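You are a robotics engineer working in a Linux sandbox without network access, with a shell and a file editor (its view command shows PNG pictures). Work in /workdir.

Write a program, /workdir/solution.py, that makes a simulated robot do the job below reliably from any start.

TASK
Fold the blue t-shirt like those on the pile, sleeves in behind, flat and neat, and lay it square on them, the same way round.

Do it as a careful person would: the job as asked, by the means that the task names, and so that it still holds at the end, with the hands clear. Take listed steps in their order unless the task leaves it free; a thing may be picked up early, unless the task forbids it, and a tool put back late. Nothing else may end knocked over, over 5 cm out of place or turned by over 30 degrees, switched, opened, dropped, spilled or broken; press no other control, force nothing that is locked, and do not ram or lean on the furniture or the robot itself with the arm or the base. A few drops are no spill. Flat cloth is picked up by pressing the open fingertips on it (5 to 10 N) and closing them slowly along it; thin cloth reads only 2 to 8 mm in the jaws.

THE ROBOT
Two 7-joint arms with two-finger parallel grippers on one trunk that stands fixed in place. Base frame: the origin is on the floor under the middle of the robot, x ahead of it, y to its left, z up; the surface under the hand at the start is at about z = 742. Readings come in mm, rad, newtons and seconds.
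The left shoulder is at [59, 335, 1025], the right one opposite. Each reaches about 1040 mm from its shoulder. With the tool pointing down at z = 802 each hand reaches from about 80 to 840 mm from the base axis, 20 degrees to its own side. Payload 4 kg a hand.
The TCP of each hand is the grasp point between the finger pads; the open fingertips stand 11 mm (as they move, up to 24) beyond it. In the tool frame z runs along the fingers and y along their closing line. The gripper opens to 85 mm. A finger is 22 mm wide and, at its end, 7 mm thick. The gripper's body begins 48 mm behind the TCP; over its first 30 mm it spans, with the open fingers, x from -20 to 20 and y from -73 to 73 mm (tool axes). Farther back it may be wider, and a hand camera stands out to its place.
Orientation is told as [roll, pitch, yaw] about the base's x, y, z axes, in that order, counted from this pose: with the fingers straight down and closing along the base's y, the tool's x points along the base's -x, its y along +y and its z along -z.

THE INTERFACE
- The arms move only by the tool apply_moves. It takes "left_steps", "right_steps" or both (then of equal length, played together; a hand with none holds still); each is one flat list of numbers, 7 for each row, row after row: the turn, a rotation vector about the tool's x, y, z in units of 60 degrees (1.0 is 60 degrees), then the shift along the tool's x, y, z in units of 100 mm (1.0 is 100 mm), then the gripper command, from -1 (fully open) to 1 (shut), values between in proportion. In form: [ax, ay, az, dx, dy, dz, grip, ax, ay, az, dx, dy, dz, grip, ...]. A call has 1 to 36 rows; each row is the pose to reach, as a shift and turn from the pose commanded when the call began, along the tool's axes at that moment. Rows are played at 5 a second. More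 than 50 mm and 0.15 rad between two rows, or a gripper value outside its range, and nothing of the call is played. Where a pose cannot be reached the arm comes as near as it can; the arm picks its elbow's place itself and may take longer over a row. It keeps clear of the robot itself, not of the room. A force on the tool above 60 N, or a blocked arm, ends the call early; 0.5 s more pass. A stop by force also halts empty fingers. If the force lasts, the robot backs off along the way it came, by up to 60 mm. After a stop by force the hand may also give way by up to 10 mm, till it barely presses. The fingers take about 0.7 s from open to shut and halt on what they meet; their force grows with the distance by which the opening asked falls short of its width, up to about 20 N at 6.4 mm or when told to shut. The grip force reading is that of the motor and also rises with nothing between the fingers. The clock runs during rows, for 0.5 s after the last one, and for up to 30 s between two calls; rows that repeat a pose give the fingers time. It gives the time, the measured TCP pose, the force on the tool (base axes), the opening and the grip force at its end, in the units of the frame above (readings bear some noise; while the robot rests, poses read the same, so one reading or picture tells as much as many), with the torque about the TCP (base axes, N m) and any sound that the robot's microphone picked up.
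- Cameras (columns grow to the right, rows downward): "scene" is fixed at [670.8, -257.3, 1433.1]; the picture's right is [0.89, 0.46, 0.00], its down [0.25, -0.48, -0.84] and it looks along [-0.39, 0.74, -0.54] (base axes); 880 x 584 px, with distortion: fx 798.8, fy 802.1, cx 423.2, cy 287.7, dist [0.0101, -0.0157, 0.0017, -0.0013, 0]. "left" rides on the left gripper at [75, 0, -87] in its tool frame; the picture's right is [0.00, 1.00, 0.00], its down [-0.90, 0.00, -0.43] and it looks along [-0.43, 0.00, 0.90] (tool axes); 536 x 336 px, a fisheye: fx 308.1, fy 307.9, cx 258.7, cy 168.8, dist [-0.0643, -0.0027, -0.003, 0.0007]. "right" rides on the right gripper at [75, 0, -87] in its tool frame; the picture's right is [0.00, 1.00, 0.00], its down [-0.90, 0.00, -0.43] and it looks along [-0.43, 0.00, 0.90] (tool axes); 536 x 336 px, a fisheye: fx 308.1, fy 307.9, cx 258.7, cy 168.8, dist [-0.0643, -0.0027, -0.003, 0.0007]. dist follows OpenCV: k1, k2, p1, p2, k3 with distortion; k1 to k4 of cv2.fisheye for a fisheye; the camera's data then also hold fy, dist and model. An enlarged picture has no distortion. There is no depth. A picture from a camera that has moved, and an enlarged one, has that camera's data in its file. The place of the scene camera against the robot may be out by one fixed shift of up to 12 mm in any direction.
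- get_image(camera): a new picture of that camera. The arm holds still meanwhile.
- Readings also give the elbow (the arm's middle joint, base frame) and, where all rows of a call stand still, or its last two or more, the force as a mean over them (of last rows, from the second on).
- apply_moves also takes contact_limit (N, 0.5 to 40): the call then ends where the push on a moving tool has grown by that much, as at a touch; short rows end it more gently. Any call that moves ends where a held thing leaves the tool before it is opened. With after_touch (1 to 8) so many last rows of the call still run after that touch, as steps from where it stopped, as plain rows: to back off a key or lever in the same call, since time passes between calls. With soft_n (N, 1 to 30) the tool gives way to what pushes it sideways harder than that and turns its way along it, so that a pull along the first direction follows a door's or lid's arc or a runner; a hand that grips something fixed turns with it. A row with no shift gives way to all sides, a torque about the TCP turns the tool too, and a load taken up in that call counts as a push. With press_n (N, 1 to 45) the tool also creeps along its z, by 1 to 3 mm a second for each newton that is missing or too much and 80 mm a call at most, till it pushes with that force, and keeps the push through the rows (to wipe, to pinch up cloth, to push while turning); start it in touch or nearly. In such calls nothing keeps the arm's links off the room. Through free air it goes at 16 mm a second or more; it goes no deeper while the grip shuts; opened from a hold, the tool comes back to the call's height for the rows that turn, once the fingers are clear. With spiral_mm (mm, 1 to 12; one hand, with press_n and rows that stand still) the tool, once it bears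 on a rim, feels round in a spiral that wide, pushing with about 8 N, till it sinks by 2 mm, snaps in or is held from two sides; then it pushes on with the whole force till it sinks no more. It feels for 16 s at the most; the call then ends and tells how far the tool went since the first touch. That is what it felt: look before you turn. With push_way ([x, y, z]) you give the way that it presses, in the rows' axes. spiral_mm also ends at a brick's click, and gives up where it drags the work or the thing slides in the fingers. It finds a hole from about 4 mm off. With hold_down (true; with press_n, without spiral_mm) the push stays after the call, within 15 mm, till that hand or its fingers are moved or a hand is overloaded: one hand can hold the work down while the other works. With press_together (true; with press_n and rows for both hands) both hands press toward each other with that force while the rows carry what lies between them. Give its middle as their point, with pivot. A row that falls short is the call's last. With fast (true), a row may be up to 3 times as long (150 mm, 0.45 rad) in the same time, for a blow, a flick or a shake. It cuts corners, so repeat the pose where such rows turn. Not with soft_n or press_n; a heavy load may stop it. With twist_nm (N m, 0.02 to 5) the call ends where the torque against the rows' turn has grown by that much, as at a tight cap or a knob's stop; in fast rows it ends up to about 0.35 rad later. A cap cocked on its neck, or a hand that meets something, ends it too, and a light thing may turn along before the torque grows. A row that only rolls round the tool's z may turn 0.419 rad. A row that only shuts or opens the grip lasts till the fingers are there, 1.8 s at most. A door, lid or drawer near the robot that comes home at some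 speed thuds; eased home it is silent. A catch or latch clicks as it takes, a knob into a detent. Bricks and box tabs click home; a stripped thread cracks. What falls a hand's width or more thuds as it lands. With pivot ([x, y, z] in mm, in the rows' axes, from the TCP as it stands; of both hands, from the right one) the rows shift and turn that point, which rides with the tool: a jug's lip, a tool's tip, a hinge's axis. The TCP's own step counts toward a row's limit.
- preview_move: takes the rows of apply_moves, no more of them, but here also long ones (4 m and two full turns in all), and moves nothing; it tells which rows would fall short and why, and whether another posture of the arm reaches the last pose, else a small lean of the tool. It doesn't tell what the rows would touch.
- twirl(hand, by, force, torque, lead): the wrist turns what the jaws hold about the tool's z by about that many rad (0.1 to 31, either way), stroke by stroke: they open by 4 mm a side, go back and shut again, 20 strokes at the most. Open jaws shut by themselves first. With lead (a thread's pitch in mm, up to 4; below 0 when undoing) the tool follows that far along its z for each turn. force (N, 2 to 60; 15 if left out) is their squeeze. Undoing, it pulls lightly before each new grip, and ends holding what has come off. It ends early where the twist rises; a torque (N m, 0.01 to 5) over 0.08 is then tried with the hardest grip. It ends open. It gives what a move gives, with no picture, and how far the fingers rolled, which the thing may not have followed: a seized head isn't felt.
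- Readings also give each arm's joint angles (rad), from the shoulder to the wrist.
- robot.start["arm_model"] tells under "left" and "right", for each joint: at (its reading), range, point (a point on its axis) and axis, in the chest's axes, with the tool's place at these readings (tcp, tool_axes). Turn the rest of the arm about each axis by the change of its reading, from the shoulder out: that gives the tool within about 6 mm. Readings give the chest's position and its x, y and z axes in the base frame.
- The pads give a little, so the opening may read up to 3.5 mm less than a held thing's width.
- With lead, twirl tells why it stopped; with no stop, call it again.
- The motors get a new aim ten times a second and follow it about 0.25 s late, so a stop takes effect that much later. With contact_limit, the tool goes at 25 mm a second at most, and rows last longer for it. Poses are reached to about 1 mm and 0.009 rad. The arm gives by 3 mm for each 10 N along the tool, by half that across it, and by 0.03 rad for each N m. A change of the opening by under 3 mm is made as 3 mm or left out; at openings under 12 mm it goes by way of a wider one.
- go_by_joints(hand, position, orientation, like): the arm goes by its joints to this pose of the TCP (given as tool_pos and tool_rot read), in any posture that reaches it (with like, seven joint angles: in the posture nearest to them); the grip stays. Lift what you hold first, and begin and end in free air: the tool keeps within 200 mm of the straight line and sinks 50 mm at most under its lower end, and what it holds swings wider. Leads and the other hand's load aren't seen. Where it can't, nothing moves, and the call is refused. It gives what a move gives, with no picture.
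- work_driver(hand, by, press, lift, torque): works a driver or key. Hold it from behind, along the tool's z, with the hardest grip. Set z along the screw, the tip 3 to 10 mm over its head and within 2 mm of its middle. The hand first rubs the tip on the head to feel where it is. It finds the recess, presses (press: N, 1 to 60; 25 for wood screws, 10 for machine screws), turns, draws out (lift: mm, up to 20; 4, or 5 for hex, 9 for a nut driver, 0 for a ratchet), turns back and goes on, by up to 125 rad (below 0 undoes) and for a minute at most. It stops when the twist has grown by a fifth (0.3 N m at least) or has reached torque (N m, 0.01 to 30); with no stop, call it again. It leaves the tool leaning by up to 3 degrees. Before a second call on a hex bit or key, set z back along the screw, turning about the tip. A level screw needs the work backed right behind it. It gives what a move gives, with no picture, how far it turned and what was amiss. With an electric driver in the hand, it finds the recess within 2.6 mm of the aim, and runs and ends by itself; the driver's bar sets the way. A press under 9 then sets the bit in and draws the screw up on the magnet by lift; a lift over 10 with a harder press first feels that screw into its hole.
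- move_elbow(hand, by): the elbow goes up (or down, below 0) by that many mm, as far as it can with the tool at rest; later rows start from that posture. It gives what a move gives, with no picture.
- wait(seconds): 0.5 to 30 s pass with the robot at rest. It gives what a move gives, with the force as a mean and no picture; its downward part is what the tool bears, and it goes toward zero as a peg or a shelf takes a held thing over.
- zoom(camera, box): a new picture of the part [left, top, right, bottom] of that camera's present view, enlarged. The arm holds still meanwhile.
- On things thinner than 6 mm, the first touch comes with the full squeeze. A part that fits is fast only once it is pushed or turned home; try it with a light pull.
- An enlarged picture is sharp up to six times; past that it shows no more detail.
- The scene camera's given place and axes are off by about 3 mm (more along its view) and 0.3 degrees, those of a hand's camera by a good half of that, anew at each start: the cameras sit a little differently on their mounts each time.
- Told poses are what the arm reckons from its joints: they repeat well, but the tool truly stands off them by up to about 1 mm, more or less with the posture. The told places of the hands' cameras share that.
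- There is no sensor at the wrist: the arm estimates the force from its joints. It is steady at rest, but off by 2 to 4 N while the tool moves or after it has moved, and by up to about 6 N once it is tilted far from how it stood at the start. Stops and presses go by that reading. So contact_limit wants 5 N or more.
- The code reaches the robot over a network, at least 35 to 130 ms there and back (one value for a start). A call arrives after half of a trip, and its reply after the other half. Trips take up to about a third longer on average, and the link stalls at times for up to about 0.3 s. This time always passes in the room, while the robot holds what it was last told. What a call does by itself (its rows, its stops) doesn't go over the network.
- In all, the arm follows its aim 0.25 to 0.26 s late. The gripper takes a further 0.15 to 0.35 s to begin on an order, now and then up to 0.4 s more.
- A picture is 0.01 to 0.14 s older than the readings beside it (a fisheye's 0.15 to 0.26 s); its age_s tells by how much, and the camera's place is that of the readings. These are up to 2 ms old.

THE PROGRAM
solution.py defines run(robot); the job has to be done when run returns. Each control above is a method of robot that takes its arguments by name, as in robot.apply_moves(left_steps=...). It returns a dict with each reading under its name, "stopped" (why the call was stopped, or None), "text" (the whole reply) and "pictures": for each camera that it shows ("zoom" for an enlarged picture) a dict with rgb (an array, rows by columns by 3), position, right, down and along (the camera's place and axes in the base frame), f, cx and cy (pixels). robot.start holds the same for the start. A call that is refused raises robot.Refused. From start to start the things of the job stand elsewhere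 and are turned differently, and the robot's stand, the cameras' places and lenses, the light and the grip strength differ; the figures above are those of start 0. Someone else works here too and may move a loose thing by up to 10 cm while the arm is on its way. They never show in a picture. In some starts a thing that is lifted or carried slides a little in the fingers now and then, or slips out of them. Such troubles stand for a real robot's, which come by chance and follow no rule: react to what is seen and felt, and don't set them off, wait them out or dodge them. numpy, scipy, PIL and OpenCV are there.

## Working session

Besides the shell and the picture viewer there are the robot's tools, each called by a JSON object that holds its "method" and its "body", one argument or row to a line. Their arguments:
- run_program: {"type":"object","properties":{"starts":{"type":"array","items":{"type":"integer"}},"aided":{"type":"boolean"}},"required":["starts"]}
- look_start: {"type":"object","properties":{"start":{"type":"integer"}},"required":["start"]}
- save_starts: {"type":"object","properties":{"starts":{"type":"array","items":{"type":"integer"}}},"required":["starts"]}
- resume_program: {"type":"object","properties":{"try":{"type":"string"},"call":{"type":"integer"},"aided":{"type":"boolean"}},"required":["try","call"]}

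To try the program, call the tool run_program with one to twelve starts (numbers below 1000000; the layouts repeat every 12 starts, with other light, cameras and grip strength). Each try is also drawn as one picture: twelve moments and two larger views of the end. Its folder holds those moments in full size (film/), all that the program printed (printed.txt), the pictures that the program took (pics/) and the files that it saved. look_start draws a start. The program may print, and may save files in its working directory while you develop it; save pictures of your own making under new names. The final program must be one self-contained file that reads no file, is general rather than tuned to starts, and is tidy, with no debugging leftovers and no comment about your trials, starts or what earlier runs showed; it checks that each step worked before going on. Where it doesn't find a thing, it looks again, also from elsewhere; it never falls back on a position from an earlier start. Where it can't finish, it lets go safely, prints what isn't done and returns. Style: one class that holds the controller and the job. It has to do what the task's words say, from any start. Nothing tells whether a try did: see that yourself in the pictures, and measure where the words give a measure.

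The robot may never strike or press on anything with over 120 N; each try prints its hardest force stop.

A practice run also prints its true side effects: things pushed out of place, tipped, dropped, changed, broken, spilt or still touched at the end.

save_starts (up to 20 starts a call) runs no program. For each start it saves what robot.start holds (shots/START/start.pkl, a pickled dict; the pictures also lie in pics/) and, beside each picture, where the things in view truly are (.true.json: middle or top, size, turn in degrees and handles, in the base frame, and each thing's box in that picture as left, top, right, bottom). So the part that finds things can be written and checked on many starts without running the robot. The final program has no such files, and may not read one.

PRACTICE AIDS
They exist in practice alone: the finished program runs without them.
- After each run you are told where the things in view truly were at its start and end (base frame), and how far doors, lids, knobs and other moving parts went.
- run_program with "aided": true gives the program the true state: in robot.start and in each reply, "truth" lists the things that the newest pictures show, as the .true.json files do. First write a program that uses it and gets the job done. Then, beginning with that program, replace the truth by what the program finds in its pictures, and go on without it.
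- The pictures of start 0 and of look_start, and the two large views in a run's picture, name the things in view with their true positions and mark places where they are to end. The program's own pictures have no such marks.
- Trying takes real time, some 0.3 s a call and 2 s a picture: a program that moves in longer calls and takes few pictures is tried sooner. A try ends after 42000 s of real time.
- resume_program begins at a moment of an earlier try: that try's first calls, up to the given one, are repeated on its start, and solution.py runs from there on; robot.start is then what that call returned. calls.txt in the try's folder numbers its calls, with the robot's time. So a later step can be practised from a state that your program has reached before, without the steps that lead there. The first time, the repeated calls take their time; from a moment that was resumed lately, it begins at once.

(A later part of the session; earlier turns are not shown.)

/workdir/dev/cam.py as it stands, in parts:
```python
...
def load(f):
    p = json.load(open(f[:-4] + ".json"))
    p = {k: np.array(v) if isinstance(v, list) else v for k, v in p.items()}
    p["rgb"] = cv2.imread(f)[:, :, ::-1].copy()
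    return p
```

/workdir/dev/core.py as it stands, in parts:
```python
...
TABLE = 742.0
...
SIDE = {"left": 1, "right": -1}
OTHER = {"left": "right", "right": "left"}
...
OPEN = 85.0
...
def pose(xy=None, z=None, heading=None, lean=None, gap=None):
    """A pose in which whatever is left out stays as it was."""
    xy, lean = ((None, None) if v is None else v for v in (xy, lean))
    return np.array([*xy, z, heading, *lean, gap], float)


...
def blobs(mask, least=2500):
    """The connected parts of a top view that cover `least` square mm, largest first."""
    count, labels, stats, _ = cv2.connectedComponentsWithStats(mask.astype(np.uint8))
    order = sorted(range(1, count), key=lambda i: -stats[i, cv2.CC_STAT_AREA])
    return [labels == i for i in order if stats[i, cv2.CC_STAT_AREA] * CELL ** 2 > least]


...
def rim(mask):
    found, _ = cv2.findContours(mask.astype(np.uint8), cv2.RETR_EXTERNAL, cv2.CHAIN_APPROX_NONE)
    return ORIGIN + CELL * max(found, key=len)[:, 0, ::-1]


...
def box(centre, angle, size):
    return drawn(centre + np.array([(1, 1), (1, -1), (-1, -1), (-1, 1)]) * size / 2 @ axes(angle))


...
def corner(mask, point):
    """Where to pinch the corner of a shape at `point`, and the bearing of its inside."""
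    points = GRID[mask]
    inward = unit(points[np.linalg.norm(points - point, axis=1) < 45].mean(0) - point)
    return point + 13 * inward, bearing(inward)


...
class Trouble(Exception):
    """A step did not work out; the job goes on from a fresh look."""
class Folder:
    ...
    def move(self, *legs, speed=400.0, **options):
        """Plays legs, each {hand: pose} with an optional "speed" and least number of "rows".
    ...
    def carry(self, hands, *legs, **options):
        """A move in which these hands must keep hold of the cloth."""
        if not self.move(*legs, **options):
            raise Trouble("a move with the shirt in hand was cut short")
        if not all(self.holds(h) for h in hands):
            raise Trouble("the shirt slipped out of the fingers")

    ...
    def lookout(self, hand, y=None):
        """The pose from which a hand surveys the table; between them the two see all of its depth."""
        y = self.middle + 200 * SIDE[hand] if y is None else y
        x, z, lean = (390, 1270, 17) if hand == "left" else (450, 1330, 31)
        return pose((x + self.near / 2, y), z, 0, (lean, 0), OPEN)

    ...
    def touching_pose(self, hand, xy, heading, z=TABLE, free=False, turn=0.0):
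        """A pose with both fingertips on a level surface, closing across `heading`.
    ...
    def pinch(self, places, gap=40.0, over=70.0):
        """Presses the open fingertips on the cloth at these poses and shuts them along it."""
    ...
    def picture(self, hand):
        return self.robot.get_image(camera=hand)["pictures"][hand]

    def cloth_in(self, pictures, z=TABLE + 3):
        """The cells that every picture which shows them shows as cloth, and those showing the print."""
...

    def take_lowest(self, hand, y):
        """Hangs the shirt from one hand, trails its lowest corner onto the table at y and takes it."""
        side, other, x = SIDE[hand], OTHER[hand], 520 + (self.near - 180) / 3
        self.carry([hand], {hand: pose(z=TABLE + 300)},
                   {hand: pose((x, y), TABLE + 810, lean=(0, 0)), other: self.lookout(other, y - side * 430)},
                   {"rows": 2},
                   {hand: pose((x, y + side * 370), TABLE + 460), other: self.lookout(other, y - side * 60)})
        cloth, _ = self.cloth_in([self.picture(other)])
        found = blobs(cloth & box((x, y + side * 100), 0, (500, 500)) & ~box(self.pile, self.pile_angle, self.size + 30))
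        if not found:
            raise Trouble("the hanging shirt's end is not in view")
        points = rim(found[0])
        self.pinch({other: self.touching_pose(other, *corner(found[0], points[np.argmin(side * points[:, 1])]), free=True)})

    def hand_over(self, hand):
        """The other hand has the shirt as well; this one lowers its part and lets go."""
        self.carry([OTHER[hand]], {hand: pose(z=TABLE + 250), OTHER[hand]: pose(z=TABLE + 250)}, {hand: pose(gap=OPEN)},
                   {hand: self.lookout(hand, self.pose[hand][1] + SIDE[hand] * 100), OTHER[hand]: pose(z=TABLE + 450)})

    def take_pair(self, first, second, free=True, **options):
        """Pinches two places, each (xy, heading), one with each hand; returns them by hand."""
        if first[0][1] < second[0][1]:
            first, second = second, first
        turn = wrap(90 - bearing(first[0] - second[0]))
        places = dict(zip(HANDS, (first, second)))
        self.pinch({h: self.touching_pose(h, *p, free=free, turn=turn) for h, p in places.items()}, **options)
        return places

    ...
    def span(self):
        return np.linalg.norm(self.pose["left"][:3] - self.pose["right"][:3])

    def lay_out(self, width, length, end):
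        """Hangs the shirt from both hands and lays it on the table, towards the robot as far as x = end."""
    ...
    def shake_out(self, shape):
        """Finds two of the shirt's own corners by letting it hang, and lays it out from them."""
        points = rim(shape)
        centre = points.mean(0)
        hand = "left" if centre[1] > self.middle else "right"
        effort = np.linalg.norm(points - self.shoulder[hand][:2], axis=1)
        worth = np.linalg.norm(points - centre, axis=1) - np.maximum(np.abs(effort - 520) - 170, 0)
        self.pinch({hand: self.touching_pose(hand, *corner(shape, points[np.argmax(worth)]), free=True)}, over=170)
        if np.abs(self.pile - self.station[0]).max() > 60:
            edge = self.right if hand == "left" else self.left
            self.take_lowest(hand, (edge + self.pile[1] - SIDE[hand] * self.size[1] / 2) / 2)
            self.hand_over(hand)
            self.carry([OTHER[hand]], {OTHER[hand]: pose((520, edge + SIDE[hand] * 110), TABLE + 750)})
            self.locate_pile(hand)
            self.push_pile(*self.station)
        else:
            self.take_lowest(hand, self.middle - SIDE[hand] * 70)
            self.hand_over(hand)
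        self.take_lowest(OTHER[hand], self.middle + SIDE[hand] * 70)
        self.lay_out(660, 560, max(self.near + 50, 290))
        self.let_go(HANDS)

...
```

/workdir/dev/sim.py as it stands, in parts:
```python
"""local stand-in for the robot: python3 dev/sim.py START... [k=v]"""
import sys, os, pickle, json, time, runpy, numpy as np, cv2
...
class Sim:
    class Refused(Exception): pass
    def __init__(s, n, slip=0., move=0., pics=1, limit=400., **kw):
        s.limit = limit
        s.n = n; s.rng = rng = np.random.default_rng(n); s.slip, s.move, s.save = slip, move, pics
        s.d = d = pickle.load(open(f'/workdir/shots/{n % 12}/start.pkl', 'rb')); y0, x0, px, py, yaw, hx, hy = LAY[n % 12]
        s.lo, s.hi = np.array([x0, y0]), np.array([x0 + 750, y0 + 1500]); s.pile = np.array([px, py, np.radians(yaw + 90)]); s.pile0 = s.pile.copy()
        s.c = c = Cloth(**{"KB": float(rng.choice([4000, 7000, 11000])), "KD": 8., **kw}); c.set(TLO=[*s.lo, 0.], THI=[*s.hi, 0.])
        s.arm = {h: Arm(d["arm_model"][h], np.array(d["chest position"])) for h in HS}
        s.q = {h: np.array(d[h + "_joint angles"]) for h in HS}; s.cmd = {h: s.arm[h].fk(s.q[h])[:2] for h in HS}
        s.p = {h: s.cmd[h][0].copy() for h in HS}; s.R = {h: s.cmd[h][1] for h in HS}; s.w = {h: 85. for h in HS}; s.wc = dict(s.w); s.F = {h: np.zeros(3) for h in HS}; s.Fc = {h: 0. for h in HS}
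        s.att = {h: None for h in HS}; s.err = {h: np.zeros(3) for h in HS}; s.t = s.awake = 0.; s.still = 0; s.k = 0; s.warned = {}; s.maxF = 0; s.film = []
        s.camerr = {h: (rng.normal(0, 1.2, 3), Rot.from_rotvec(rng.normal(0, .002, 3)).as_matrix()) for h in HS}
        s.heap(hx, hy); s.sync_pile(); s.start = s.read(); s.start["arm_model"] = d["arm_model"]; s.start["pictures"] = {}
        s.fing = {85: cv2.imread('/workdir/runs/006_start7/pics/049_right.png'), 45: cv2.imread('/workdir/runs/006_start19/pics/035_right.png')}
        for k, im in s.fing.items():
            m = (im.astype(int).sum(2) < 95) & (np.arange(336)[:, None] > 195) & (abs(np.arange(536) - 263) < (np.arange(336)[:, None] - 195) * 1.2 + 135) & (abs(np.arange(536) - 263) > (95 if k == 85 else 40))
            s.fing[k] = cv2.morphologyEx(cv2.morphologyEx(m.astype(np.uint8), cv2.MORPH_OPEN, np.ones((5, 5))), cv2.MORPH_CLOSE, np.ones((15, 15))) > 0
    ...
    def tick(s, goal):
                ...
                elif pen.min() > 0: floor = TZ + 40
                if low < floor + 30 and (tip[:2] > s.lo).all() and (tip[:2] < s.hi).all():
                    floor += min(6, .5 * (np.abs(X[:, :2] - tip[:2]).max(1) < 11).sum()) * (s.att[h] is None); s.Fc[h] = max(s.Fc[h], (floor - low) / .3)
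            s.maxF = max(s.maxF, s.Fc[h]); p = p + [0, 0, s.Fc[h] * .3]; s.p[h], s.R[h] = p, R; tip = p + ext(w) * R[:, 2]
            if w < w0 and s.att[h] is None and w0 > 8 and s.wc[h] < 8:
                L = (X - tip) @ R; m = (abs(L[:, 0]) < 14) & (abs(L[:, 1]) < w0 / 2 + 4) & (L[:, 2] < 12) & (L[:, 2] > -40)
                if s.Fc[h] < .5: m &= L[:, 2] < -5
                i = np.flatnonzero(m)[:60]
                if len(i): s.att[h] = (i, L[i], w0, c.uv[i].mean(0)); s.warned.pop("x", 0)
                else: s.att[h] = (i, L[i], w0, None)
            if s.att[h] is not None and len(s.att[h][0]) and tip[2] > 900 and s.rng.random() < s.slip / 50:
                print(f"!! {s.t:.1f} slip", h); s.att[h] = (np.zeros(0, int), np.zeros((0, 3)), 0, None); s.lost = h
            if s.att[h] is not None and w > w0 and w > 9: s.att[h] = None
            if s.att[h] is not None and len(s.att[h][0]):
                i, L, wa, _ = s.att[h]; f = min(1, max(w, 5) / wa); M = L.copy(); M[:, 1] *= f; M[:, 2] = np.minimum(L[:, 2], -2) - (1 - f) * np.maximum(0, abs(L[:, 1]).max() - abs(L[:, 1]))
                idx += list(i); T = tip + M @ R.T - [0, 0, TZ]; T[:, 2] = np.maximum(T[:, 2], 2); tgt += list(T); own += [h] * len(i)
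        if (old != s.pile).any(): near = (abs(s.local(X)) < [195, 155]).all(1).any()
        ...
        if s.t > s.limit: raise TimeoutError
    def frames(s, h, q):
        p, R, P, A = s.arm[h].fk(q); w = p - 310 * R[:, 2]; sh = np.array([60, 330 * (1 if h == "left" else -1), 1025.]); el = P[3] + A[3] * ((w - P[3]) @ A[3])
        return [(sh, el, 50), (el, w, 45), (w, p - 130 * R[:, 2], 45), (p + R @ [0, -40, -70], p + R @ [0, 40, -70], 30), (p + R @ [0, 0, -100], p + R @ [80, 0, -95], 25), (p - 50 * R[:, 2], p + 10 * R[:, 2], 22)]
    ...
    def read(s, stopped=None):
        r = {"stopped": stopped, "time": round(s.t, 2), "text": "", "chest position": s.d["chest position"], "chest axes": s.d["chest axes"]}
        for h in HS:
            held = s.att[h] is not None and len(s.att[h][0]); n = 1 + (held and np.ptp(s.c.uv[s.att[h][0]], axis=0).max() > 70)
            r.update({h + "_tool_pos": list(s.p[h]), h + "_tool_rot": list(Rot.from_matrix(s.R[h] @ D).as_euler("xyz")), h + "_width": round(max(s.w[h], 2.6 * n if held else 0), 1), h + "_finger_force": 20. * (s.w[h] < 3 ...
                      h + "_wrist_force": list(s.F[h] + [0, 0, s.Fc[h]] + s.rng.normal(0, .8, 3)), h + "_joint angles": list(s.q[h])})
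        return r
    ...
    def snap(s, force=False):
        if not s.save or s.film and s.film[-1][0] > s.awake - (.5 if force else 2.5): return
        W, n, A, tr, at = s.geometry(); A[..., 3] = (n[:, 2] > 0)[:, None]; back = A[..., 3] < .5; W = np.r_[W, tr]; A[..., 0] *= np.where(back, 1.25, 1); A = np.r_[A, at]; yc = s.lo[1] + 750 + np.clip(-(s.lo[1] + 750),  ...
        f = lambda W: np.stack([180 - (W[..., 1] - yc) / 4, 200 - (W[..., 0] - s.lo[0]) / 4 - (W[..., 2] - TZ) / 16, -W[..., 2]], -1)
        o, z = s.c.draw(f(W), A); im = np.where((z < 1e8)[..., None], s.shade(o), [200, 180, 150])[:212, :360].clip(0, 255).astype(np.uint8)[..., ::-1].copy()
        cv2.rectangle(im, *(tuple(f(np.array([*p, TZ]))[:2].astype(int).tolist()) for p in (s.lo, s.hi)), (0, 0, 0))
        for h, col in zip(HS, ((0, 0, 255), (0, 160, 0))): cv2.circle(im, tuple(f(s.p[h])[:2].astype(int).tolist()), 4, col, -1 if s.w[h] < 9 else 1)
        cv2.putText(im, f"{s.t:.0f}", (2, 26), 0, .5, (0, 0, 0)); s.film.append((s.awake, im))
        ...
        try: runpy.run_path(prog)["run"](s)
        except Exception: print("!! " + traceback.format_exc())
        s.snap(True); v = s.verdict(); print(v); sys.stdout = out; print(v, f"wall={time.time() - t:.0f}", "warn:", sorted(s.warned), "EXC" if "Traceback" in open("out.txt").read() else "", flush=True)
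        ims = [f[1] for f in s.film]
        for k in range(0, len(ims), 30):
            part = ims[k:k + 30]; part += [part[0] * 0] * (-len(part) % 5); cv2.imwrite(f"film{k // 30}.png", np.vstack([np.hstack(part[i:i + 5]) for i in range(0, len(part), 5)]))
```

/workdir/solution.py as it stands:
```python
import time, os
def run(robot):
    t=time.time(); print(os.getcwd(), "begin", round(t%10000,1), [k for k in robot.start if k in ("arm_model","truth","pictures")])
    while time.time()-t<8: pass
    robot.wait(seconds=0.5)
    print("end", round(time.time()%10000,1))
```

View /workdir/sim/7/film0.png

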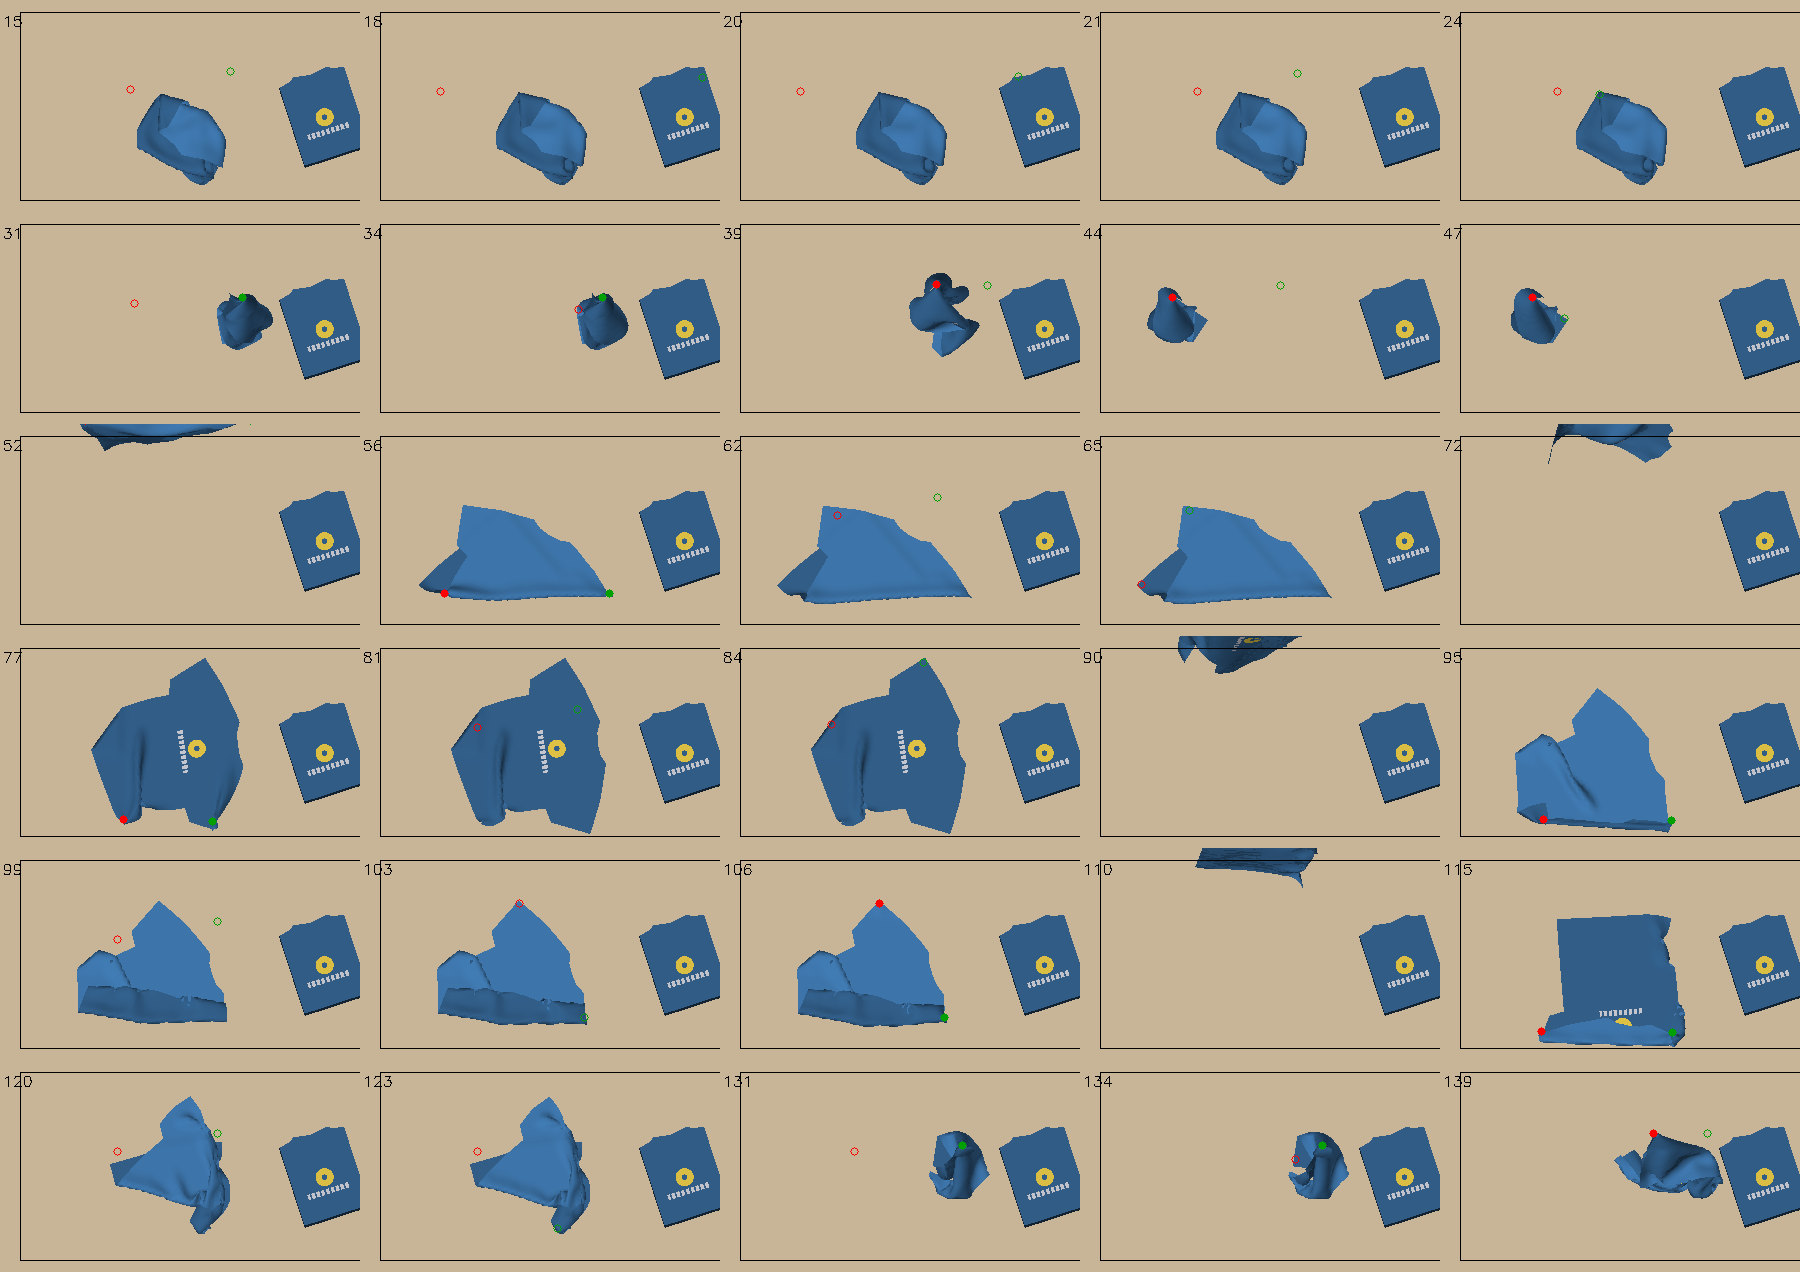

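```bash
cd /workdir; python3 - <<'E'
s=open('dev/sim.py').read()
s=s.replace('''c.uv[i].mean(0)); s.warned.pop("x", 0)''','''c.uv[i].mean(0)); s.note(h, i)''')
s=s.replace('''    def frames(s, h, q):''','''    def note(s, h, i):
        U = s.c.uv[i]; out = []
        while len(U):
            m = np.linalg.norm(U - U[0], axis=1) < 60; u = U[m].mean(0); U = U[~m]; d = np.linalg.norm(s.c.uv[s.c.key[:4]] - u, axis=1)
            out.append(["h-", "h+", "s+", "s-"][np.argmin(d)] if d.min() < 45 else "%d,%d" % tuple(u))
        s.grasps.append(h[0] + ":" + "&".join(out)); print(f"{s.t:.0f} grasp", s.grasps[-1])
    def frames(s, h, q):''')
s=s.replace("s.limit = limit","s.limit = limit; s.grasps = []; s.dense = dense").replace("limit=400.,","limit=400., dense=0,")
s=s.replace("if not s.save or s.film and","if not s.save or not (force or s.dense) or s.film and")
s=s.replace('''"EXC" if "Traceback" in open("out.txt").read() else "", flush=True)''','''"EXC" if "Traceback" in open("out.txt").read() else "", " ".join(s.grasps) if os.environ.get("G") else "", flush=True)''')
s=s.replace('''        except Exception: print(''','''        except (TimeoutError, SystemExit): pass
        except Exception: print(''')
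s=s.replace("        ims = [f[1] for f in s.film]\n","        ims = [f[1] for f in s.film]; np.save('film.npy', ims)\n")
open('dev/sim.py','w').write(s)
s=open('dev/core.py').read()
a=s.index("    def take_lowest("); b=s.index("    def take_pair(")
s=s[:a]+'''    def take_lowest(self, hand, y):
        """Hangs the shirt from one hand, trails it out on the table from y on and takes its far end."""
        side, other, x = SIDE[hand], OTHER[hand], 520 + (self.near - 180) / 3
        self.carry([hand], {hand: pose(z=TABLE + 250)},
                   {hand: pose((x, y), TABLE + 810, lean=(0, 0)), other: self.lookout(other, y - side * 400)},
                   {"rows": 2}, {hand: pose((x, y + side * 150), TABLE + 580)},
                   {hand: pose((x, y + side * 660), TABLE + 150), other: self.lookout(other, y + side * 60)})
        cloth, _ = self.cloth_in([self.picture(other)])
        found = blobs(cloth & box((x, y + side * 200), 0, (500, 700)) & ~box(self.pile, self.pile_angle, self.size + 30))
        if not found:
            raise Trouble("the trailing end of the shirt is not in view")
        points = rim(found[0])
        end = points[np.argmax(np.linalg.norm(points - self.pose[hand][:2], axis=1))]
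        self.pinch({other: self.touching_pose(other, *corner(found[0], end), free=True)})

    def hand_over(self, hand):
        """The other hand has the shirt as well; this one lets go."""
        self.move({hand: pose(z=TABLE + 80, gap=50)}, {hand: pose(z=TABLE + 200, gap=OPEN), "rows": 3})

'''+s[b:]
s=s.replace("self.middle - SIDE[hand] * 70)","self.middle - SIDE[hand] * 170)").replace("self.middle + SIDE[hand] * 70)","self.middle + SIDE[hand] * 170)")
s=s.replace("self.lay_out(660, 560,","self.lay_out(max(self.span(), 600), 560,")
open('dev/core.py','w').write(s)
open('dev/hooks.py','a').write('''import os as _os
if _os.environ.get("STOP"):
    def _stop(self, *a): raise SystemExit
    setattr(Folder, _os.environ["STOP"], _stop)
''')
E
cat > dev/strip.py <<'E'
import sys,numpy as np,cv2
lo,n=int(sys.argv[1]),int(sys.argv[2]); rows=[]; W=min(300,1800//n); H=W*212//280
for s in sys.argv[3:]:
    f=np.load(f'/workdir/sim/{s}/film.npy'); f=f[lo:][:n]; ims=[]
    for i in f:
        im=cv2.resize(i[:,40:320],(W,H),interpolation=cv2.INTER_AREA); im[:16,:30]=i[13:29,:30]; ims.append(im)
    cv2.putText(ims[0],s,(3,H-5),0,.6,(0,0,255),2); ims+=[ims[0]*0]*(n-len(ims)); rows.append(np.hstack(ims))
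cv2.imwrite('/workdir/v/a.png',np.vstack(rows))
E
G=1 STOP=tuck_near_side ./loc "2 6 7 8 10 14 18 19" limit=130 | sed 's/over.*KB/KB/'; python3 dev/strip.py 3 8 2 6 7 8 10 14 18 19
```

```text
RESULT 6 bad t=71 awake=15 KB=7000 wall=16 warn: []  r:-217,124 r:-217,124 r:-217,124 r:-217,124 r:-217,124
RESULT 2 bad t=79 awake=65 KB=11000 wall=40 warn: []  r:-157,220 r:100,115 r:40,229&99,254&52,268 r:55,230&121,226&45,264 r:55,230&121,226&45,264
RESULT 7 bad t=130 awake=108 KB=11000 wall=40 warn: []  r:-132,493&-126,530 l:h+ r:s- l:h+&h+ r:s+ l:h- r:-313,548&s- l:h+ r:s+ l:h- r:s-
RESULT 8 bad t=73 awake=59 KB=11000 wall=36 warn: []  r:-283,397&-230,336 r:-283,397&-230,345 r:-283,397&-230,354 r:106,395&128,420&90,436 r:103,396&128,420&90,436
RESULT 14 bad t=14 awake=0 KB=4000 wall=4 warn: [] EXC 
RESULT 10 bad t=71 awake=55 KB=11000 wall=32 warn: []  r:217,119 r:218,124 r:215,114 r:219,121 r:219,110
RESULT 19 bad t=130 awake=75 KB=7000 wall=30 warn: []  r:138,8&194,174&117,358 l:s- r:h+ l:s+ r:h+ l:s- r:-217,164 l:-97,623 r:s+ l:303,427
RESULT 18 bad t=87 awake=72 KB=11000 wall=42 warn: []  r:-58,619 r:-49,612 r:-49,612 r:-49,612 r:-49,612Traceback (most recent call last):
  File "/workdir/dev/strip.py", line 7, in <module>
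    cv2.putText(ims[0],s,(3,H-5),0,.6,(0,0,255),2); ims+=[ims[0]*0]*(n-len(ims)); rows.append(np.hstack(ims))
                ~~~^^^
IndexError: list index out of range
```

View /workdir/v/a.png

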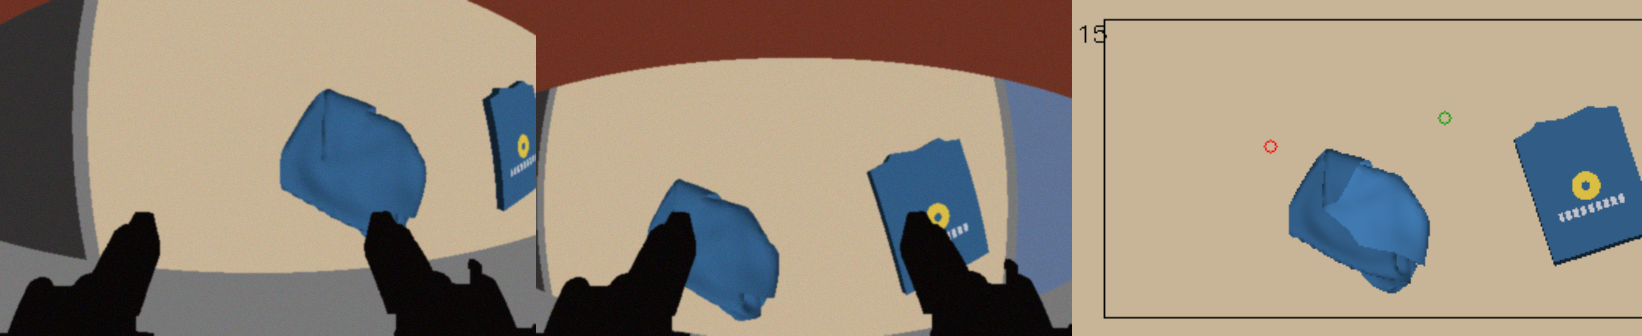

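```bash
cd /workdir; ls; wc -l dev/*.py; cat mk loc
```

```text
dev
loc
ls_true.py
mk
mont.py
pics
runs
shots
sim
solution.py
start0
v
    97 dev/base.py
    26 dev/cam.py
   159 dev/cloth.py
   669 dev/core.py
    15 dev/e1.py
    64 dev/e2.py
   117 dev/e3.py
    42 dev/hooks.py
   121 dev/jit.py
    11 dev/k1.py
    28 dev/kin.py
     5 dev/lg.py
    39 dev/mock.py
   711 dev/prog.py
    92 dev/rig.py
    13 dev/sheet.py
   216 dev/sim.py
   334 dev/sol_e3.py
     8 dev/strip.py
    18 dev/t1.py
    24 dev/tc.py
  2809 total
#!/bin/bash
cat /workdir/dev/core.py /workdir/dev/hooks.py > /workdir/dev/prog.py
#!/bin/bash
# loc "starts" [k=v...]: local runs on 2 cores
/workdir/mk; S=$1; shift; export OMP_NUM_THREADS=1 OPENBLAS_NUM_THREADS=1; cp /workdir/dev/prog.py /tmp/prog$$.py
echo $S | tr ' ' '\n' | xargs -P2 -I{} python3 /workdir/dev/sim.py {} prog=/tmp/prog$$.py "$@"
```

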